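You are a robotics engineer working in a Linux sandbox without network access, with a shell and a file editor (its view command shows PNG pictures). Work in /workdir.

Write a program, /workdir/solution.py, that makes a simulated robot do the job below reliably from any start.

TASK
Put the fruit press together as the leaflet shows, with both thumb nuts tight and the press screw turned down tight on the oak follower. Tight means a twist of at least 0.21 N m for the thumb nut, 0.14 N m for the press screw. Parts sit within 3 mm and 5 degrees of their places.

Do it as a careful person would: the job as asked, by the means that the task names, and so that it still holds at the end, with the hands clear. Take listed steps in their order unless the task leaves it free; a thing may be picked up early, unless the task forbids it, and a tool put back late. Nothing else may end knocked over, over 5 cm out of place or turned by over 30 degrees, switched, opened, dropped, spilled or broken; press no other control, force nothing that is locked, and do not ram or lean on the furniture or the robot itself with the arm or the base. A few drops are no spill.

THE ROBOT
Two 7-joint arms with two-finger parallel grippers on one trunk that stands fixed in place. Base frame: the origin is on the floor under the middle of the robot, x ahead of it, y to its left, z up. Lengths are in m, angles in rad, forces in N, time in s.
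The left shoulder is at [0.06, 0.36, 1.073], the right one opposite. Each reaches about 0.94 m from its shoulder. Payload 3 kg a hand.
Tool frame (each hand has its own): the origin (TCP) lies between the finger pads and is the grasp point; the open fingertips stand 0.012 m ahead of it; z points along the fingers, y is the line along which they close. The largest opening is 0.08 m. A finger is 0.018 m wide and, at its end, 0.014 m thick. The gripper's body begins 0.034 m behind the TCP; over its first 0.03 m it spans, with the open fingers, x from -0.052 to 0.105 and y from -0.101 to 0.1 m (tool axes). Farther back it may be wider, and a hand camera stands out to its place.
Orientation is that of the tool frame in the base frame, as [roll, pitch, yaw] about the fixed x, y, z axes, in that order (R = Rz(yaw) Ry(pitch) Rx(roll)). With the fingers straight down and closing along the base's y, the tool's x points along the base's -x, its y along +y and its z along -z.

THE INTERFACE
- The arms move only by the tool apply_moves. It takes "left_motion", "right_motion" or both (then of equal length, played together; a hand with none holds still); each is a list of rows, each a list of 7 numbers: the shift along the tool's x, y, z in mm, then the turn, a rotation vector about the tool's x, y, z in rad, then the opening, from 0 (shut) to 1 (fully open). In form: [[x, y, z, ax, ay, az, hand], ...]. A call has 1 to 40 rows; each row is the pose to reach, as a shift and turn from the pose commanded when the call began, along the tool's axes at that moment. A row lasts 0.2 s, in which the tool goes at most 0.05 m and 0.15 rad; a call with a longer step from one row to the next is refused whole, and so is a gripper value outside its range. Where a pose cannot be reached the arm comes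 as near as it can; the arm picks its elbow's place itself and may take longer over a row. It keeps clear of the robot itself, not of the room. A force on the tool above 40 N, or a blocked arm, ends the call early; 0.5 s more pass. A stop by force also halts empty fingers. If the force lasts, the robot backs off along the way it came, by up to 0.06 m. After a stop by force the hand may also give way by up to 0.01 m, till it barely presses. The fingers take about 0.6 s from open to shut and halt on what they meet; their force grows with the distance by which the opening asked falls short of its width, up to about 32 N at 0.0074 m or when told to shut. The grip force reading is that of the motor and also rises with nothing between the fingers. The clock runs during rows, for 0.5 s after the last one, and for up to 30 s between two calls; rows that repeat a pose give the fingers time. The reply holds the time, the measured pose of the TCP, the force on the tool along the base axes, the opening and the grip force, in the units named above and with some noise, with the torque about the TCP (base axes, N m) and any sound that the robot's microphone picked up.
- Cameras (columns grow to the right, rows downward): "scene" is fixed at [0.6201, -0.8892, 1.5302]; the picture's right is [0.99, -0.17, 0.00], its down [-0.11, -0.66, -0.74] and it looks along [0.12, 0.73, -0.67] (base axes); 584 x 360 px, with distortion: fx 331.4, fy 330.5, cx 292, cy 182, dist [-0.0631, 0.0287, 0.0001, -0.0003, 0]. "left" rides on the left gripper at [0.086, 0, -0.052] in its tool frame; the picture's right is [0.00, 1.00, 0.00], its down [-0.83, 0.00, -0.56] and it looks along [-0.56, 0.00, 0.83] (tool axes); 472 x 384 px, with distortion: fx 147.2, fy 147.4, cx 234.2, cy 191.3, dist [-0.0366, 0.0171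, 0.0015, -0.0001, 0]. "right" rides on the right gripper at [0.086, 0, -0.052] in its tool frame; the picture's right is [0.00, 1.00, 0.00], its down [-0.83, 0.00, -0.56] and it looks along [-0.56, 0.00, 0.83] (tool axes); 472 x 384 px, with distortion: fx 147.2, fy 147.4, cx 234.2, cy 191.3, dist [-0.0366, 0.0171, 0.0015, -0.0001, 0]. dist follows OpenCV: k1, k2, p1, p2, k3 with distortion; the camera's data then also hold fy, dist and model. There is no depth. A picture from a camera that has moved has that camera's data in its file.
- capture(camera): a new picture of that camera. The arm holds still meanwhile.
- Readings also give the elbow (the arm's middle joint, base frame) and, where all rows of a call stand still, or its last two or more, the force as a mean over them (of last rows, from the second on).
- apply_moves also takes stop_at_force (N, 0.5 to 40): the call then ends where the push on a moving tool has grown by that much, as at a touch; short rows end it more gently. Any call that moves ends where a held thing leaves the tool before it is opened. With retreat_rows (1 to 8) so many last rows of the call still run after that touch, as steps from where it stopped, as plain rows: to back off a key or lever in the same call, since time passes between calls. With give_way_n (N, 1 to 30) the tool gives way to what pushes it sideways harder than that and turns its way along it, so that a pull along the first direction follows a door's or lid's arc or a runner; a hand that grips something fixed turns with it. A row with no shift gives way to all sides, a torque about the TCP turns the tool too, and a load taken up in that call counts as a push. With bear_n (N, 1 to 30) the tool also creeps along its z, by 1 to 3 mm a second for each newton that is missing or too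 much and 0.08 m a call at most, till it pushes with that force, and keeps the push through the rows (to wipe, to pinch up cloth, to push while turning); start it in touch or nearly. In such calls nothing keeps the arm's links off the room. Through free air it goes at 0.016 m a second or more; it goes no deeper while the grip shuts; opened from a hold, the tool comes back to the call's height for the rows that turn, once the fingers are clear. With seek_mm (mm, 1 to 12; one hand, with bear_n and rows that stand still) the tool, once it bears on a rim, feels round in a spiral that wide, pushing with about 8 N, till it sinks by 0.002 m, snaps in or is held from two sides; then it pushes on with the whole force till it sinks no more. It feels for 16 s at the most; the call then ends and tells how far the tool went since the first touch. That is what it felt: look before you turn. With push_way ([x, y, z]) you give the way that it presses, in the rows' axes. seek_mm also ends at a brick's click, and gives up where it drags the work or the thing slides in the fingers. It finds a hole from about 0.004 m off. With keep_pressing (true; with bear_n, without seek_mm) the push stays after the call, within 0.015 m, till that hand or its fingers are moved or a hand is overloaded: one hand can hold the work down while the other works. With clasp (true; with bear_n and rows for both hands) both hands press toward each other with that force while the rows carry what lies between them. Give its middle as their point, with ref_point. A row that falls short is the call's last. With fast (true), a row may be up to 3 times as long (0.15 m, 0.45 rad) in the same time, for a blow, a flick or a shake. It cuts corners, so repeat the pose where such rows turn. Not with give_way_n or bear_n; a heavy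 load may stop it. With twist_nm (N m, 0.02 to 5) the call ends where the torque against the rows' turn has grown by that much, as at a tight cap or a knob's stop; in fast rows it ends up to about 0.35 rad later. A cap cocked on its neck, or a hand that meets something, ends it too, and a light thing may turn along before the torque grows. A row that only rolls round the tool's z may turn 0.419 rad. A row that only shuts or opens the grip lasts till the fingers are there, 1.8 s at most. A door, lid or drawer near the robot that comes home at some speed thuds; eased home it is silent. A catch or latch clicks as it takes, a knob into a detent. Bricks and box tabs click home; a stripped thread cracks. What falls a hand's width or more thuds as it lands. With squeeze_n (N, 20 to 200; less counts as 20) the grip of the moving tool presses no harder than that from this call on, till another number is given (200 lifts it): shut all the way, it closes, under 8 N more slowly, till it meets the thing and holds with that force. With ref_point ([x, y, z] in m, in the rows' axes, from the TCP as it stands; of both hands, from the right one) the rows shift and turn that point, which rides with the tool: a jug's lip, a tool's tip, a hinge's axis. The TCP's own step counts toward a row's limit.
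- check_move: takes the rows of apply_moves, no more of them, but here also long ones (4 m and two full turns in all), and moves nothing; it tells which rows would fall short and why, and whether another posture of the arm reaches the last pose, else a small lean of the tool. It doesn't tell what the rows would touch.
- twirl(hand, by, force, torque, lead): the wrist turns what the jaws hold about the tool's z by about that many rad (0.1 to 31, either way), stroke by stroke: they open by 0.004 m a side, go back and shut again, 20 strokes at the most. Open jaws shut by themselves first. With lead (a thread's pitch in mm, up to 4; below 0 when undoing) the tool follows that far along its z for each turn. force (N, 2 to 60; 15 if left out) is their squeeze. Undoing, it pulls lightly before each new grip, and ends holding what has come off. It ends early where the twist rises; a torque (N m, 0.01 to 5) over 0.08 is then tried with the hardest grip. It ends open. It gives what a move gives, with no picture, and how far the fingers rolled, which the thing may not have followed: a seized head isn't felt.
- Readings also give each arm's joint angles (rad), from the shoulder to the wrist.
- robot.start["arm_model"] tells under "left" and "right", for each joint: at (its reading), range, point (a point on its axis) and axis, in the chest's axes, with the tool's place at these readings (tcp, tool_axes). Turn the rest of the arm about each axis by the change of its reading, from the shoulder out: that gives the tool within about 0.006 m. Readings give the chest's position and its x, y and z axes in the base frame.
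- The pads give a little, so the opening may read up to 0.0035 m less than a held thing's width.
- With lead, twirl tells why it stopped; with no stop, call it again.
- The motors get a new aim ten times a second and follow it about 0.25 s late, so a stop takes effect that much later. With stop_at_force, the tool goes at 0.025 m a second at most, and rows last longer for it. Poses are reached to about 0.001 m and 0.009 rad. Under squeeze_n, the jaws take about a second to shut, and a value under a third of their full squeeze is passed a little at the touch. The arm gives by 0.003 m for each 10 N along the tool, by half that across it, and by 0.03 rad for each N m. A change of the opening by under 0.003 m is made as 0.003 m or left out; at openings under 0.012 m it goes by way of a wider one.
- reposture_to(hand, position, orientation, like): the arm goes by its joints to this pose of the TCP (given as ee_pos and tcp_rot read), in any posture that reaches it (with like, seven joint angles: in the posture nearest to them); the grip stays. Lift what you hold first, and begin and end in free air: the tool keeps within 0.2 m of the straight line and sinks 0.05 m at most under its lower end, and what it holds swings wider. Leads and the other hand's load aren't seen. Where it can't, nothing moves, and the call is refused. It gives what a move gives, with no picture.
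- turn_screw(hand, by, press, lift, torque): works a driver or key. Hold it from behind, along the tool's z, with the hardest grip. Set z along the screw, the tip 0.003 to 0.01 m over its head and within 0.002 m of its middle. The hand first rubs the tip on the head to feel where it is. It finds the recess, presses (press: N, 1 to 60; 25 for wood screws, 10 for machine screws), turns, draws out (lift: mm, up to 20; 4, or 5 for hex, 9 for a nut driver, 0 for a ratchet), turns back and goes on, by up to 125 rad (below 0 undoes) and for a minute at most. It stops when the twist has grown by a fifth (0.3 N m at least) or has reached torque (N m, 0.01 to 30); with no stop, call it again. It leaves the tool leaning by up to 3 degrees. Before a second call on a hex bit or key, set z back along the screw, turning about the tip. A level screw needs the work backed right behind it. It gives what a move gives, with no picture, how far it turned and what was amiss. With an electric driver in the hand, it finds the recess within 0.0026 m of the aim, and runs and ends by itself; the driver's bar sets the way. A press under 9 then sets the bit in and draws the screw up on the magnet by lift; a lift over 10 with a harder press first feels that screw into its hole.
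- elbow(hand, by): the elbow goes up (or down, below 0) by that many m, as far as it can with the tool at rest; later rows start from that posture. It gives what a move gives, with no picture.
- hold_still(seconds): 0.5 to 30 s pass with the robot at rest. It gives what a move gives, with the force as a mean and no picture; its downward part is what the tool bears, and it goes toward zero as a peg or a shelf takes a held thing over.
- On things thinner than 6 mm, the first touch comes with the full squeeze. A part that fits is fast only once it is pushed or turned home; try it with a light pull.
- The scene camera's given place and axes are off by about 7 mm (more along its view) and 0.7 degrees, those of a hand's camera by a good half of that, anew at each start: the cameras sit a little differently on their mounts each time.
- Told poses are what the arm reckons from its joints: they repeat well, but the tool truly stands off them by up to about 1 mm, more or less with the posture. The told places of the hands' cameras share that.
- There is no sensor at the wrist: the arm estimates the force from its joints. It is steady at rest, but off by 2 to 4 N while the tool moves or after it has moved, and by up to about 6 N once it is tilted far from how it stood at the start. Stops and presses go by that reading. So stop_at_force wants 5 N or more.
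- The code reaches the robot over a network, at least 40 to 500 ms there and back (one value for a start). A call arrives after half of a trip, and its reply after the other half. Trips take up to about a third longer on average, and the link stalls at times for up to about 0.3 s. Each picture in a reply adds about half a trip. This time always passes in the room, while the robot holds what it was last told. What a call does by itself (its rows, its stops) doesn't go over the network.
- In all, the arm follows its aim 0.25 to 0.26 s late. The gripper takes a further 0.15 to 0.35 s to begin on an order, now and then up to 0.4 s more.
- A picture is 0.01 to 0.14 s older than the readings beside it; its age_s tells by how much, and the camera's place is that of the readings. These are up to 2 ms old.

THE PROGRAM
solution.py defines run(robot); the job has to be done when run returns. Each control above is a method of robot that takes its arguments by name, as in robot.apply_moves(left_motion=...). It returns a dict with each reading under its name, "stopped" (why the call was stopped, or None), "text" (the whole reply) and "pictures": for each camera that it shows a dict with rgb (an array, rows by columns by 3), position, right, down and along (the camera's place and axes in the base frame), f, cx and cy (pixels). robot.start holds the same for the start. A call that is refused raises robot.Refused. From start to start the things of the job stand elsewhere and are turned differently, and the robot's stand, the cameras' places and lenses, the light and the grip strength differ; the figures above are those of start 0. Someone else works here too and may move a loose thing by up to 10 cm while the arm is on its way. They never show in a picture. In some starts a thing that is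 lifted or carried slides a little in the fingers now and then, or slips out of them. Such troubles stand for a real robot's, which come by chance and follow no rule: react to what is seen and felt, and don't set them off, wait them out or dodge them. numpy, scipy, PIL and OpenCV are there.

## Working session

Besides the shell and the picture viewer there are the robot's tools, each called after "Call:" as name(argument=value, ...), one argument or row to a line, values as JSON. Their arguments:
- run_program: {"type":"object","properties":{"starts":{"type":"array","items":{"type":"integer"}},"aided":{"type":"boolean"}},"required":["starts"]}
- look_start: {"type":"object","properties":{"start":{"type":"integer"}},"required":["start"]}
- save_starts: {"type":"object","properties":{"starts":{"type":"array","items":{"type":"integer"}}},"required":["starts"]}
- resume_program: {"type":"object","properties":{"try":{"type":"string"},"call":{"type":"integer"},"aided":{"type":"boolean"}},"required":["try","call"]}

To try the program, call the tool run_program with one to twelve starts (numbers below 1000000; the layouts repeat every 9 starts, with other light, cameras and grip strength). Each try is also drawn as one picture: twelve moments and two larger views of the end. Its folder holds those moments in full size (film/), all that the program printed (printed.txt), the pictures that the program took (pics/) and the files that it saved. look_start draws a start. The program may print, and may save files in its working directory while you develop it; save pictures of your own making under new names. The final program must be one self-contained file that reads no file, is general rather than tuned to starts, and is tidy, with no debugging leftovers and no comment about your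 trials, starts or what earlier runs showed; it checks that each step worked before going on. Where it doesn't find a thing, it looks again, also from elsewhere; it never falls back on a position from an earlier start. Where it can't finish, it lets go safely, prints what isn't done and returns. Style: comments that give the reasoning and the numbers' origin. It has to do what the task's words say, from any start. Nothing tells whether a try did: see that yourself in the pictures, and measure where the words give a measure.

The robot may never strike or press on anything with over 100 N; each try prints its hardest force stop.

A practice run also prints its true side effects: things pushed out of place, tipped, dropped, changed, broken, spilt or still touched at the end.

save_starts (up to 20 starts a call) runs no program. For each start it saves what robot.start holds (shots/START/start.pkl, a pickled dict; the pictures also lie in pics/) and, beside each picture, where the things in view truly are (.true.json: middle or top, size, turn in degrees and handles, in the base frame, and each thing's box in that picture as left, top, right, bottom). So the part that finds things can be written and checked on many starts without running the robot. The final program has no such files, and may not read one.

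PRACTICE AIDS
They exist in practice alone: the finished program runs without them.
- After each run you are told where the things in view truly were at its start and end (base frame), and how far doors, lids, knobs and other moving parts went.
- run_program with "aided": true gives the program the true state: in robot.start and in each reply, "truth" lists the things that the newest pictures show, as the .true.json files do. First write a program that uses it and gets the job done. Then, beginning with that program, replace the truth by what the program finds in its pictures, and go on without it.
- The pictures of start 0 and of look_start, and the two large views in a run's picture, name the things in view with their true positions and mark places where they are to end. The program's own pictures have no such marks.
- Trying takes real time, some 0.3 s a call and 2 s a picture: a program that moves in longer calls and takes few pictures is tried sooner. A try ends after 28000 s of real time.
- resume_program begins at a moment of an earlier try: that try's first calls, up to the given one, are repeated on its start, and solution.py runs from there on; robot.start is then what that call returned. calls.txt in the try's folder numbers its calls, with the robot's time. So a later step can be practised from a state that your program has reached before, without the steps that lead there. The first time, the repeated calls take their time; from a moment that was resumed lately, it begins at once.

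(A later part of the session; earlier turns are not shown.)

```bash
cd /workdir; ls; ls src dev; wc -l src/*; cat dev/build.sh; cat dev/tail.py; cat dev/t7.py
```

```text
dev
pics
runs
shots
solution.py
src
start0
tmp
dev:
__pycache__
build.sh
cam.py
dims.py
e1.py
e10.py
e11.py
e12.py
e13.py
e2.py
e3.py
e4.py
e5.py
e6.py
e7.py
e8.py
e9.py
fit0.py
lib0.py
lib1.py
show.py
t1.py
t2.py
t3.py
t4.py
t5.py
t6.py
t7.py
tail.py
vt.py

src:
a_geometry.py
b_parts.py
c_vision.py
d_arm.py
e_bench.py
f_job.py
  260 src/a_geometry.py
  158 src/b_parts.py
  242 src/c_vision.py
  170 src/d_arm.py
  195 src/e_bench.py
  420 src/f_job.py
 1445 total
#!/bin/bash
# build.sh final | build.sh dev [resume state file] [stop text]
cd /workdir; cat src/[a-z]_*.py > solution.py
if [ "$1" = dev ]; then cat dev/tail.py >> solution.py; echo "_RESUME, _STOP = '$2', '$3'" >> solution.py; [ -n "$4" ] && cat "$4" >> solution.py; fi
python3 -c "import solution" && wc -l solution.py


# ======== development wrapper (not part of the final program) ========
import pickle as _pk, time as _tm, traceback as _tb
np.set_printoptions(suppress=True, linewidth=250, precision=4)
_S = dict(calls=0, n=0, t=0.0, log=None, job=None)
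def _log(*a):
    print(f"[{_S['calls']} {_S['t']:.0f}]", *a, file=_S['log'], flush=True)
def _mm(x): return (np.asarray(x) * 1000).round(1)
def _d6(A, B):
    M = inverse(A) @ B
    return f'{_mm(M[:3,3])} {_mm(Rotation.from_matrix(M[:3,:3]).as_rotvec()).round()}'
class _Robot:
    def __init__(s, r): s.r = r; s.start = r.start; s.Refused = r.Refused
    def __getattr__(s, name):
        def call(**k):
            r = getattr(s.r, name)(**k); _S['calls'] += 1
            if 'time' in r: _S['t'] = r['time']
            if name != 'capture':
                h = k.get('hand') or ('left' if 'left_motion' in k else 'right')
                extra = {x: r[x] for x in r if not x.startswith(('left', 'right', 'chest', 'text', 'pic', 'stop', 'time', 'truth'))}
                _log('  ', name[:5], h[0], len(k.get(h + '_motion', [])), 'F' if 'stop_at_force' in k else '', r[h + '_ee_pos'], r[h + '_wrist_force'], r[h + '_gripper_width'], r[h + '_finger_force'], (r['stopped'] or '')[:60], extra or '')
            return r
        return call
def _wrap(owner, name, after):
    f = getattr(owner, name) if isinstance(owner, type) else owner[name]
    def g(*a, **k): return after(f, *a, **k)
    if isinstance(owner, type): setattr(owner, name, g)
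    else: owner[name] = g
def _things(b): return [(t.name, t.pose, b.things.index(b.holder_of(t)) if b.holder_of(t) else None) for t in b.things]
def _view(f, s, picture, eye, hand):
    f(s, picture, eye, hand); job = _S['job']; arm = [a for a in job.arms if a.eye is eye][0]
    pic = dict(picture); pic['rgb'] = cv2.imencode('.png', pic['rgb'])[1]
    _pk.dump(dict(pic=pic, tool=hand.pose, width=arm.width, eye=(eye.correction, eye.grey), side=arm.side, things=_things(job.bench), height=job.bench.height, front=job.bench.front,
                  load=arm.load and (arm.load.name, arm.load.pose)), open(f"v{_S['calls']:04d}.pk", 'wb'))
    _log('look', arm.side[0], 'drift', _mm(arm.drift))
_wrap(View, '__init__', _view)
def _settle(f, views, thing, *a):
    r = f(views, thing, *a)
    if not _S.get('quiet'): _log('settle', thing.name, _d6(thing.pose, r[0]), f'{r[1]:.2f}')
    return r
_wrap(globals(), 'settle', _settle)
def _search(f, views, thing, *a):
    _S['quiet'] = 1; r = f(views, thing, *a); _S['quiet'] = 0
    _log('search', thing.name, r[0][:3, 3], f'{bearing(r[0][:3,0]):.2f} up {r[0][2,:3].round(1)} score {r[1]:.2f}'); return r
_wrap(globals(), 'search', _search)
def _measure(f, s, arm, *a):
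    p = arm.load.pose.copy(); r = f(s, arm, *a); _log('inhand', arm.load.name, _d6(p, arm.load.pose)); return r
_wrap(Job, 'measure', _measure)
def _inspect(f, s, arm, part, *a):
    r = f(s, arm, part, *a); _log('inspect', part.name, r and _d6(part.pose, r.pose)); return r
_wrap(Job, 'inspect', _inspect)
def _take(f, s, arm, part, grip, *a):
    _log('take', part.name, arm.side, arm.stance_for(part.pose @ grip).round(3)); return f(s, arm, part, grip, *a)
_wrap(Job, 'take', _take)
def _lower(f, s, arm, seat, *a):
    _S['seat'] = seat; _log('lower', arm.load.name, seat[:3, 3], arm.stance_for(s.bench.base.pose @ seat @ inverse(arm.load.pose)).round(3))
    try: return f(s, arm, seat, *a)
    finally: _S['seat'] = None
_wrap(Job, 'lower', _lower)
def _feel(f, s, *a, **k):
    r = f(s, *a, **k)
    if s.load and _S.get('seat') is not None: _log('felt', s.load.name, r, _d6(_S['job'].bench.base.pose @ _S['seat'], s.pose @ s.load.pose))
    return r
_wrap(Arm, 'feel', _feel)
def _adopt(f, s):
    if hasattr(s, 'aim'): _log('adopt', _mm(s.drift))
    f(s)
_wrap(Arm, 'adopt_reading', _adopt)
def _init(f, s, robot):
    f(s, robot); _S['job'] = s
    def step(task, g):
        _log('=====', task)
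        _pk.dump(dict(things=_things(s.bench), height=s.bench.height, front=s.bench.front, left=len(s.steps), task=task, trail=s.trail, busy=s.busy and s.busy.side,
                      arms=[dict(aim=a.aim, opening=a.opening, eye=(a.eye.correction, a.eye.grey), load=a.load and (a.load.name, a.load.pose), lw=a.load_width) for a in s.arms]), open(f"s{_S['calls']:04d}.pk", 'wb'))
        if _STOP and _STOP in task: raise Trouble('dev stop')
        try: g()
        except Exception as e:
            _log('!!!!!', type(e).__name__, e); raise
    s.steps = [(t, partial(step, t, g)) for t, g in s.steps]
    if _RESUME:
        d = _pk.load(open(_RESUME, 'rb')); b = s.bench; b.height, b.front = d['height'], d['front']; _S['calls'] = int(_RESUME[-7:-3])
        b.things = [Thing(n, SHAPES[n], p) for n, p, h in d['things']]
        for t, (n, p, h) in zip(b.things, d['things']):
            if h is not None: b.things[h].riders.append(t)
        s.steps = s.steps[[t for t, _ in s.steps].index(d['task']):]; s.trail = d['trail']
        for a, e in zip(s.arms, d['arms']):
            a.aim, a.opening, (a.eye.correction, a.eye.grey), a.load_width = e['aim'], e['opening'], e['eye'], e['lw']
            a.load = e['load'] and Thing(e['load'][0], SHAPES[e['load'][0]], e['load'][1])
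            if d['busy'] == a.side: s.busy = a
_wrap(Job, '__init__', _init)
_run = run
def run(robot):
    _S['log'] = open('log.txt', 'w'); t0 = _tm.time()
    try: _run(_Robot(robot))
    except Exception: print(_tb.format_exc()[-900:])
    print('calls', _S['calls'], 'sim', _S['t'], 'real', round(_tm.time() - t0))
# offline check of the planner on the nine layouts
exec(open('/workdir/dev/vt.py').read())
class Fake: pass
def mkjob(n):
    r=Fake(); r.start=pickle.load(open(f'/workdir/runs/011_start{n}/start.pk','rb')); job=Job(r); b=job.bench
    d=pickle.load(open(f'/workdir/tmp/bench{n}.pk','rb')); b.front=d[-1]@frame((-0.005,0,0))
    b.things=[Thing(k,SHAPES[k],p) for k,p,h in d[:-1]]
    for t,(k,p,h) in zip(b.things,d[:-1]):
        if h is not None: b.things[h].riders.append(t)
    return job
if __name__=='__main__':
  for n in map(int,sys.argv[1:]):
    job=mkjob(n); b=job.bench; arm=job.nearest_first(b.base.place)[0]; p0=b.base.place.copy()
    def play(st,**k): arm.aim=st[-1]
    arm.play=play; arm.go=lambda *p,**k: play(p); arm.look=lambda:None; b.follow=lambda *a:True
    job.draw_base(arm); print(n,'pull',(b.base.place-p0).round(3),b.base.place.round(3),'depth',b.depth(b.base.place).round(3),[a.distance(b.base.place).round(3) for a in job.arms])
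    for name,kind in KINDS.items():
        out=[]
        for k in kind.seats:
            t0=time.time()
            part=max(b.loose(name),key=lambda p:p.place[1]); plan=job.choose(part)
            if not plan:
                job.travel=lambda a,s: (setattr(a,'aim',s),print('travel',s.round(3))); job.check_place=lambda *a:0
                job.take=lambda a,p,g: print('take',a.stance_for(p.pose@g).round(3)); job.set_down=lambda a,s: (setattr(part,'pose',s),print('down',s[:3,3]))
                for a in job.arms: a.feel=a.rub=a.go=a.look=lambda *x,**k:0
                job.bring_nearer(part); plan=job.choose(part)
                if not plan: out.append('FAIL'); break
            arm,grip,seat=plan.arm,plan.grip,inverse(b.base.pose)@plan.seat
            s0,s1=arm.stance_for(part.pose@grip),arm.stance_for(b.base.pose@seat@grip)
            r0=BODY.gap(carry(inverse(part.pose@grip),b.points()),0.03); b.remove(part)
            r1=BODY.gap(carry(inverse(shifted(b.base.pose,kind.last*UP)@seat@grip),b.points()),0.03)
            out.append(f'{arm.side[0]} y{s0[3]:.1f}>{s1[3]:.1f} l{s0[4:]@heading(s0[3])[:2]:.2f} r{r0*1000:.0f},{r1*1000:.0f} {time.time()-t0:.0f}s')
            part.pose=b.base.pose@seat; b.add(part,b.base)
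        print('  ',name,' | '.join(out))
```

```bash
cd /workdir; cat src/a_geometry.py src/b_parts.py
```

```text
"""Puts the fruit press together with two arms and their hand cameras.

Every part has a small solid model. The models serve to find the parts in the pictures, to measure
how a part sits in the fingers, and to choose grips that reach and touch nothing else.
Lengths are in m, angles in rad, forces in N. A pose is a 4 x 4 matrix.
"""
from dataclasses import dataclass
from functools import partial
from itertools import islice

import cv2
import numpy as np
from scipy.spatial import cKDTree
from scipy.spatial.transform import Rotation
from scipy.stats import siegelslopes

# ----------------------------------------------------------------------------------------------
# Poses and solids
# ----------------------------------------------------------------------------------------------

UP = np.array([0.0, 0.0, 1.0])
TURN = 2 * np.pi
SIDES = 24  # a 24-gon stays within 1 % of its circle
RED, OAK, WALNUT, BRASS, PALE, BLACK, GREY, HOLE, MIRROR = range(9)


def frame(place=(0, 0, 0), yaw=0.0, turn=None):
    """The pose at a place, turned about the upright by yaw or by a rotation vector."""
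    pose = np.eye(4)
    pose[:3, :3] = Rotation.from_rotvec((0, 0, yaw) if turn is None else turn).as_matrix()
    pose[:3, 3] = place
    return pose


def inverse(pose):
    return np.linalg.inv(pose)


def carry(pose, points):
    return np.asarray(points) @ pose[:3, :3].T + pose[:3, 3]


def shifted(pose, shift):
    return frame(shift) @ pose


def heading(angle):
    angle = np.asarray(angle, float)
    return np.stack([np.cos(angle), np.sin(angle), 0 * angle], -1)


def bearing(vector):
    return np.arctan2(vector[1], vector[0])


def length(vectors):
    return np.linalg.norm(vectors, axis=-1)


def unit(vectors):
    return vectors / np.maximum(length(vectors), 1e-12)[..., None]


def circle(radius, at=(0, 0), count=SIDES, phase=0.0):
    return radius * heading(phase + TURN * np.arange(count) / count) + [*at, 0]


def rectangle(size, at=(0, 0), yaw=0.0):
    corners = np.array([[1, 1, 0], [-1, 1, 0], [-1, -1, 0], [1, -1, 0]]) * [*size, 0] / 2
    return carry(frame([*at, 0], yaw), corners)


def along(start, end, spacing):
    """Evenly spaced points of a line, without its ends."""
    count = max(1, int(length(end - start) / spacing))
    return start + (np.arange(count)[:, None] + 0.5) / count * (end - start)


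class Shape:
    """A solid made of upright prisms, with the edges and colours by which it is recognised."""

    EDGE_SPACING = 0.004  # about 4 pixels in a close view
    SKIN_SPACING = 0.008  # as thick as the thinnest obstacle, a tie rod

    def __init__(self):
        self.hulls = np.zeros((0, SIDES + 2, 4))  # per prism its planes: inside, n . p + d < 0
        self.balls = np.zeros((0, 4))  # per prism a sphere round it
        self.skin = np.zeros((0, 3))
        self.edges = np.zeros((0, 15))  # point, tangent, the two faces' normals and widths, darkness
        self.barrels = []  # round sides, whose outline depends on the viewer
        self.spots = np.zeros((0, 4))  # point, colour

    def block(self, outline, low, high):
        """A convex prism that blocks the view and the hand but is not looked for."""
        ahead = np.roll(outline, -1, 0)
        normals = np.cross(unit(ahead - outline), UP)
        planes = np.vstack([np.c_[normals, -(normals * outline).sum(1)], [0, 0, -1, low], [0, 0, 1, -high]])
        self.hulls = np.concatenate([self.hulls, [np.resize(planes, (SIDES + 2, 4))]])
        middle = outline.mean(0)
        radius = np.hypot(length(outline - middle).max(), (high - low) / 2)
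        self.balls = np.vstack([self.balls, [*middle[:2], (low + high) / 2, radius]])
        rim = np.vstack([outline] + [along(a, b, self.SKIN_SPACING) for a, b in zip(outline, ahead)])
        rings = int(length(rim - middle).min() / self.SKIN_SPACING) + 1
        lid = np.vstack([middle + (rim - middle) * k / rings for k in range(rings)])
        levels = np.linspace(low, high, int((high - low) / self.SKIN_SPACING) + 2)
        skin = np.vstack([rim + z * UP for z in levels] + [lid + low * UP, lid + high * UP])
        _, kept = np.unique(np.round(skin / (0.6 * self.SKIN_SPACING)), axis=0, return_index=True)
        self.skin = np.vstack([self.skin, skin[kept]])
        return self

    def ring_block(self, inner, outer, low, high):
        count = 16
        inside, outside = circle(inner, count=count), circle(outer, count=count)
        for k in range(count):
            self.block(np.array([inside[k - 1], outside[k - 1], outside[k], inside[k]]), low, high)
        return self

    def add_edge(self, points, tangent, first, second, widths, dark=False):
        rows = np.zeros((len(points), 15))
        rows[:, :3], rows[:, 3:6], rows[:, 6:9], rows[:, 9:12] = points, tangent, first, second
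        rows[:, 12:] = *widths, dark
        self.edges = np.vstack([self.edges, rows])

    def add_spots(self, points, colour):
        if colour != MIRROR:
            self.spots = np.vstack([self.spots, np.c_[points, np.full(len(points), colour)]])

    def rim(self, radius, z, at=(0, 0), facing=1, side=1, widths=(1, 1), dark=False):
        """A round edge between a level face (facing up or down) and a wall (side: out or in)."""
        normals = circle(1, count=int(np.clip(TURN * radius / self.EDGE_SPACING, 16 - 10 * dark, 64)))
        self.add_edge(radius * normals + [*at, z], np.cross(UP, normals), facing * UP, side * normals, widths, dark)
        return self

    def border(self, outline, z, facing=1, side=1, widths=(1, 1), dark=False):
        for start, end in zip(outline, np.roll(outline, -1, 0)):
            tangent = unit(end - start)
            spacing = max(self.EDGE_SPACING, length(end - start) / 24)
            self.add_edge(along(start, end, spacing) + z * UP, tangent, facing * UP,
                          side * np.cross(tangent, UP), widths, dark)
        return self

    def prism(self, outline, low, high, colour):
        self.block(outline, low, high)
        sides = np.roll(outline, -1, 0) - outline
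        normals, widths = np.cross(unit(sides), UP), length(sides)
        for z, facing in (low, -1), (high, 1):
            self.border(outline, z, facing, widths=(widths.min(), high - low))
            inset = 0.8 * outline + 0.2 * outline.mean(0) + z * UP
            self.add_spots(np.vstack([along(a, b, 0.03) for a, b in zip(inset, np.roll(inset, -1, 0))]), colour)
        for k, corner in enumerate(outline):
            self.add_edge(along(corner + low * UP, corner + high * UP, 2 * self.EDGE_SPACING), UP,
                          normals[k - 1], normals[k], (widths[k - 1], widths[k]))
            middle = corner + sides[k] / 2
            self.add_spots(along(middle + low * UP, middle + high * UP, 0.03), colour)
        return self

    def drum(self, radius, low, high, colour, at=(0, 0), bore=0.0, ends=None):
        """A cylinder, whose ends may have another colour. Its bore is only a dark mark."""
        self.block(circle(radius, at), low, high).barrels.append((*at, low, high, radius))
        for z, facing in (low, -1), (high, 1):
            self.rim(radius, z, at, facing, widths=(radius - bore, high - low))
            self.add_spots(circle(0.6 * radius + 0.4 * bore, at, 6) + z * UP, colour if ends is None else ends)
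            if bore:
                self.hole(bore, z, at, facing)
        for point in circle(radius, at, 6):
            self.add_spots(along(point + low * UP, point + high * UP, 0.03), colour)
        return self

    def hole(self, radius, z, at=(0, 0), facing=1):
        self.add_spots([[*at, z]], HOLE)
        return self.rim(radius, z, at, facing, side=-1, dark=True)

    def slot(self, outline, z):
        self.add_spots([outline.mean(0) + z * UP], HOLE)
        return self.border(outline, z, side=-1, dark=True)

    def join(self, other, pose):
        """Adds another shape that stands upright on this one."""
        pose = frame(pose[:3, 3], bearing(pose[:3, 0]))
        self.hulls = np.concatenate([self.hulls, other.hulls @ inverse(pose)])
        self.balls = np.vstack([self.balls, np.c_[carry(pose, other.balls[:, :3]), other.balls[:, 3]]])
        self.skin = np.vstack([self.skin, carry(pose, other.skin)])
        self.spots = np.vstack([self.spots, np.c_[carry(pose, other.spots[:, :3]), other.spots[:, 3]]])
        ways = (other.edges[:, 3:12].reshape(-1, 3) @ pose[:3, :3].T).reshape(-1, 9)
        self.edges = np.vstack([self.edges, np.c_[carry(pose, other.edges[:, :3]), ways, other.edges[:, 12:]]])
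        for x, y, low, high, radius in other.barrels:
            x, y, z = carry(pose, (x, y, 0))
            self.barrels.append((x, y, z + low, z + high, radius))
        return self

    def outline(self, eye, focal):
        """The edges that face an eye: points, tangents and, at holes, the way to the dark side."""
        points, tangents, first, second = np.split(self.edges[:, :12], 4, axis=1)
        sight = unit(eye - points)
        facing = np.c_[(first * sight).sum(1), (second * sight).sum(1)]
        pixels = facing * self.edges[:, 12:14] * (focal / length(eye - points))[:, None]
        # A crease within 3 pixels of the next edge cannot be told from it.
        kept = (facing.max(1) > 0) & ((facing.min(1) <= 0) | (pixels.min(1) > 3))
        rows = [np.c_[points, tangents, second * self.edges[:, 14:]][kept]]
        for x, y, low, high, radius in self.barrels:
            toward = eye[:2] - (x, y)
            if length(toward) > 1.5 * radius:
                for normal in heading(bearing(toward) + np.arccos(radius / length(toward)) * np.array([1, -1])):
                    foot = radius * normal + (x, y, 0)
                    line = along(foot + low * UP, foot + high * UP, self.EDGE_SPACING)
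                    rows.append(np.c_[line, np.tile([*UP, 0, 0, 0], (len(line), 1))])
        return np.vstack(rows)

    def hides(self, points, eye, margin):
        """Which points the shape, grown by a margin, hides from the eye."""
        sight = eye - points
        offsets = self.balls[None, :, :3] - points[:, None]
        nearest = np.clip(np.einsum('pbk,pk->pb', offsets, sight) / (sight ** 2).sum(1)[:, None], 0, 1)
        rays, prisms = np.nonzero(length(offsets - nearest[..., None] * sight[:, None]) < self.balls[:, 3] + 0.002)
        planes = self.hulls[prisms]
        outside = np.einsum('nsk,nk->ns', planes[..., :3], points[rays]) + planes[..., 3] - margin
        rate = np.einsum('nsk,nk->ns', planes[..., :3], sight[rays])
        crossing = -outside / np.where(rate == 0, 1e-12, rate)
        enters = np.where(rate < 0, crossing, 0).max(1, initial=0)
        leaves = np.where(rate >= 0, crossing, 1).min(1, initial=1)
        return np.isin(np.arange(len(points)), rays[enters < leaves])

    def gap(self, points, enough):
        """The least distance of some points from the shape; distances above 'enough' are not told."""
        near = ((points[:, None] - self.balls[None, :, :3]) ** 2).sum(-1) < (self.balls[:, 3] + enough) ** 2
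        for prism in np.flatnonzero(near.any(0)):
            planes = self.hulls[prism]
            enough = min(enough, (points[near[:, prism]] @ planes[:, :3].T + planes[:, 3]).max(1).min())
        return enough


class Thing:
    """A shape at a pose, with the things that ride on it."""

    def __init__(self, name, shape, pose):
        self.name, self.shape, self.pose = name, shape, pose
        self.riders = []

    @property
    def place(self):
        return self.pose[:3, 3]

    @property
    def skin(self):
        return carry(self.pose, self.shape.skin)

    def at(self, pose):
        return Thing(self.name, self.shape, pose)

    def move_to(self, pose):
        for rider in self.riders:
            rider.move_to(pose @ inverse(self.pose) @ rider.pose)
        self.pose = pose

    def laden(self):
        """The thing and its riders as one solid."""
        shape = Shape()
        for member in [self, *self.riders]:
            shape.join(member.shape, inverse(self.pose) @ member.pose)
        return Thing(self.name, shape, self.pose)


# ----------------------------------------------------------------------------------------------
# The parts. Sizes were measured on the parts; z = 0 is the face on which a part stands.
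# ----------------------------------------------------------------------------------------------

STAVES = 11
STAVE_SIZE, STAVE_HEIGHT = (0.012, 0.032), 0.105
SOCKET_RADIUS, SOCKET_TOP, WELL_FLOOR, WELL_RADIUS = 0.0658, 0.0484, 0.030, 0.056
ROD_SPAN, POST_TOP, ROD_TOP = 0.125, 0.100, 0.2055
DISC_HEIGHT, HOOP_HEIGHT, FOLLOWER_HEIGHT, SLEEVE_HEIGHT = 0.017, 0.021, 0.1175, 0.072
BAR_HEIGHT, BOSS_TOP, NUT_HEIGHT, SCREW_HEIGHT = 0.0178, 0.0257, 0.0157, 0.1004
RACK_SLOTS = [(x, y) for x in (-0.052, 0, 0.052) for y in (-0.031, 0.031)]
RACK_FLOOR, RACK_TOP, STAND_TOP = 0.008, 0.0262, 0.012
STAND_PEGS, STAND_SCREW = (-0.052, -0.008), 0.04


def base_shape():
    """The axis of the basket is z, and x points away from the spout, at the first socket."""
    shape = Shape().ring_block(WELL_RADIUS, 0.079, 0.02, SOCKET_TOP).ring_block(0.099, 0.1026, 0.02, 0.0493)
    shape.block(circle(0.1), 0.02, WELL_FLOOR).rim(0.1026, 0.0493)
    shape.add_spots(np.vstack([circle(0.03, count=4), circle(0.09, count=12)]) + WELL_FLOOR * UP, RED)
    for angle in TURN * np.arange(STAVES) / STAVES:
        shape.slot(rectangle(STAVE_SIZE, SOCKET_RADIUS * heading(angle)[:2], angle), SOCKET_TOP)
    shape.block(rectangle((0.04, 0.024), (-0.113, 0)), 0.027, 0.04)
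    shape.add_spots([[-0.112, 0, 0.032], [-0.125, 0, 0.032]], RED)
    for y in -ROD_SPAN, ROD_SPAN:
        shape.prism(rectangle((0.168, 0.026), (0, 1.008 * y)), 0, 0.012, RED)
        shape.block(rectangle((0.03, 0.0456), (0, 0.974 * y)), 0, 0.027)
        shape.drum(0.011, 0.027, POST_TOP, RED, (0, y))
        shape.block(circle(0.004, (0, y)), POST_TOP, ROD_TOP).barrels.append((0, y, POST_TOP, ROD_TOP, 0.004))
    return shape


def disc_shape():
    shape = Shape().drum(0.0544, 0, 0.003, MIRROR, ends=PALE).drum(0.0105, 0.003, DISC_HEIGHT, MIRROR)
    shape.add_spots(circle(0.05, count=12) + 0.003 * UP, PALE)
    return shape


def hoop_shape():
    """A wall that goes round the staves, and on top a flange that rests on them."""
    shape = Shape().ring_block(0.0745, 0.0775, 0, HOOP_HEIGHT).ring_block(0.0607, 0.077, 0.018, HOOP_HEIGHT)
    shape.rim(0.0772, 0, facing=-1).rim(0.0772, HOOP_HEIGHT, widths=(0.016, HOOP_HEIGHT))
    shape.rim(0.0607, HOOP_HEIGHT, side=-1).barrels.append((0, 0, 0, HOOP_HEIGHT, 0.0772))
    shape.add_spots(circle(0.069, count=12) + HOOP_HEIGHT * UP, BLACK)
    return shape


def bar_shape():
    shape = Shape().prism(rectangle((0.2855, 0.034)), 0, BAR_HEIGHT, RED)
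    shape.drum(0.015, BAR_HEIGHT, BOSS_TOP, BRASS, bore=0.0072)
    for x in -ROD_SPAN, ROD_SPAN:
        shape.hole(0.0045, BAR_HEIGHT, (x, 0))
        shape.add_spots([[x * share, 0, BAR_HEIGHT] for share in (0.3, 0.55)], RED)
    return shape


def screw_shape():
    """The knob is a hexagon with cut corners; two of its flats face along y."""
    knob = np.vstack([carry(frame(yaw=TURN * (k + 0.5) / 6), [[0.025, -0.01, 0], [0.025, 0.01, 0]]) for k in range(6)])
    return Shape().drum(0.006, 0, 0.085, MIRROR).prism(knob, 0.085, 0.098, BLACK)


def rack_shape():
    shape = Shape().prism(rectangle((0.1475, 0.119)), 0, RACK_TOP, WALNUT)
    for slot in RACK_SLOTS:
        shape.slot(rectangle((0.014, 0.034), slot), RACK_TOP)
    return shape


def stand_shape():
    shape = Shape().prism(rectangle((0.14, 0.07)), 0, STAND_TOP, WALNUT)
    return shape.drum(0.02, STAND_TOP, 0.038, WALNUT, (STAND_SCREW, 0))


BASE, DISC, HOOP, BAR = base_shape(), disc_shape(), hoop_shape(), bar_shape()
SCREW, RACK, STAND = screw_shape(), rack_shape(), stand_shape()
STAVE = Shape().prism(rectangle(STAVE_SIZE), 0, STAVE_HEIGHT, OAK)
FOLLOWER = Shape().drum(0.0575, 0, 0.015, OAK).drum(0.0147, 0.015, FOLLOWER_HEIGHT, OAK, ends=PALE)
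SLEEVE = Shape().drum(0.0108, 0, SLEEVE_HEIGHT, MIRROR, bore=0.0048, ends=PALE)
NUT = Shape().drum(0.009, 0, 0.005, BRASS).drum(0.0145, 0.005, NUT_HEIGHT, BRASS, bore=0.004)


def finger_shape(opening):
    """Both fingers in the tool frame, for an opening in m; they widen toward the palm."""
    shape = Shape()
    for side in -1, 1:
        shape.block(rectangle((0.018, 0.014), (0, side * (opening / 2 + 0.007))), -0.012, 0.012)
        shape.block(rectangle((0.02, 0.017), (0, side * (opening / 2 + 0.013))), -0.024, -0.012)
        shape.block(rectangle((0.02, 0.016), (0, side * (opening / 2 + 0.019))), -0.034, -0.024)
    return shape


def body_shape():
    """The gripper's body, the block on its back, the camera on its arm, and the wrist, in the tool frame."""
    shape = Shape().block(rectangle((0.046, 0.204)), -0.05, -0.034).block(rectangle((0.06, 0.204)), -0.115, -0.05)
    shape.block(rectangle((0.025, 0.036), (-0.0405, 0)), -0.087, -0.045)
    shape.block(rectangle((0.036, 0.03), (0.09, 0)), -0.088, -0.049)
    shape.block(rectangle((0.05, 0.03), (0.05, 0)), -0.11, -0.08)
    return shape.block(circle(0.047), -0.29, -0.1).block(rectangle((0.05, 0.18)), -0.155, -0.11)


BODY = body_shape()
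# The forearm's end, round the axis of the sixth joint; it bulges toward the robot's middle.
KNUCKLES = {side: Shape().block(circle(0.052), *ends).block(rectangle((0.1, 0.088), (0, -0.044)), -0.052, 0.052)
            for side, ends in (('left', (-0.13, 0.055)), ('right', (-0.055, 0.13)))}
FINGERS_DOWN = np.diag([-1.0, 1, -1, 1])
ANY_YAW = tuple(TURN * np.arange(24) / 24)


@dataclass(frozen=True)
class Kind:
    """How a kind of part is taken and put in."""

    shape: Shape
    width: float  # between the pads
    opening: float  # of the fingers on their way to it and from it
    floor: float  # height of the fingertips on the part
    yaws: tuple  # of the hand on the part
    seats: list  # its places on the base
    entry: float  # height over its seat at which it first meets the other parts
    mouth: float  # the same for the narrow way in
    guided: float  # the same for where it can be let go
    last: float = 0.0  # the same for where its thread begins, or the fingers come down on the staves
    offsets: tuple = (0.0,)  # of the grip from the part's axis
    leans: tuple = tuple(np.arange(0, 0.91, 0.075))
    lead: float = 0.0  # of its thread, in mm
    torque: float = 0.0  # in N m: half as much again as the task asks, since the wrist only estimates it


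def on_rods(height):
    return [frame((0, y, height)) for y in (ROD_SPAN, -ROD_SPAN)]


# The parts stack: staves and disc stand at the floor's level, the bar lies on the sleeves.
STAVE_TOP, BAR_LEVEL = WELL_FLOOR + STAVE_HEIGHT, POST_TOP + SLEEVE_HEIGHT
FOLLOWER_LEVEL = WELL_FLOOR + DISC_HEIGHT + 0.0005
SOCKETS = [frame(SOCKET_RADIUS * heading(angle) + WELL_FLOOR * UP, angle) for angle in TURN * np.arange(STAVES) / STAVES]
KINDS = {
    'drain disc': Kind(DISC, 0.021, 0.04, 0.0045, ANY_YAW, [frame(WELL_FLOOR * UP)], 0.0185, 0.0185, 0.005),
    'stave': Kind(STAVE, 0.012, 0.024, 0.084, (TURN / 4, -TURN / 4), SOCKETS, STAVE_HEIGHT, 0.0185, 0.012),
    'hoop': Kind(HOOP, 0.017, 0.034, 0.011, ANY_YAW, [frame((STAVE_TOP - 0.018) * UP)], 0.018, 0.018, 0.0135, 0.008,
                 offsets=(0.069, -0.069)),
    'follower': Kind(FOLLOWER, 0.03, 0.05, 0.094, ANY_YAW, [frame(FOLLOWER_LEVEL * UP)], 0.091, 0.091, 0.03),
    'sleeve': Kind(SLEEVE, 0.022, 0.036, 0.056, ANY_YAW, on_rods(POST_TOP), 0.1055, 0.1055, 0.07, 0.013),
    'crossbar': Kind(BAR, 0.034, 0.05, 0.002, (0, TURN / 2), [frame(BAR_LEVEL * UP, TURN / 4)], 0.0335, 0.0335, 0.006),
    'thumb nut': Kind(NUT, 0.029, 0.045, 0.003, ANY_YAW, on_rods(BAR_LEVEL + BAR_HEIGHT), 0.0157, 0.0157, 0.011, 0.006,
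                      lead=1.25, torque=0.31),
    'press screw': Kind(SCREW, 0.0505, 0.068, 0.08, ANY_YAW[::4], [frame((FOLLOWER_LEVEL + FOLLOWER_HEIGHT) * UP)],
                        0.033, 0.033, 0.022, 0.013, leans=(0,), lead=3, torque=0.22),
}


def grip_on(kind, yaw, lean, offset):
    """The tool's pose on a part. The pads' middle, 6 mm behind their ends, lies on the part's axis."""
    height = kind.floor + 0.006 * np.cos(lean) + 0.009 * abs(np.sin(lean))
    return frame(yaw=yaw) @ frame((0, offset, height), turn=(0, -lean, 0)) @ FINGERS_DOWN @ frame((0, 0, -0.006))
```

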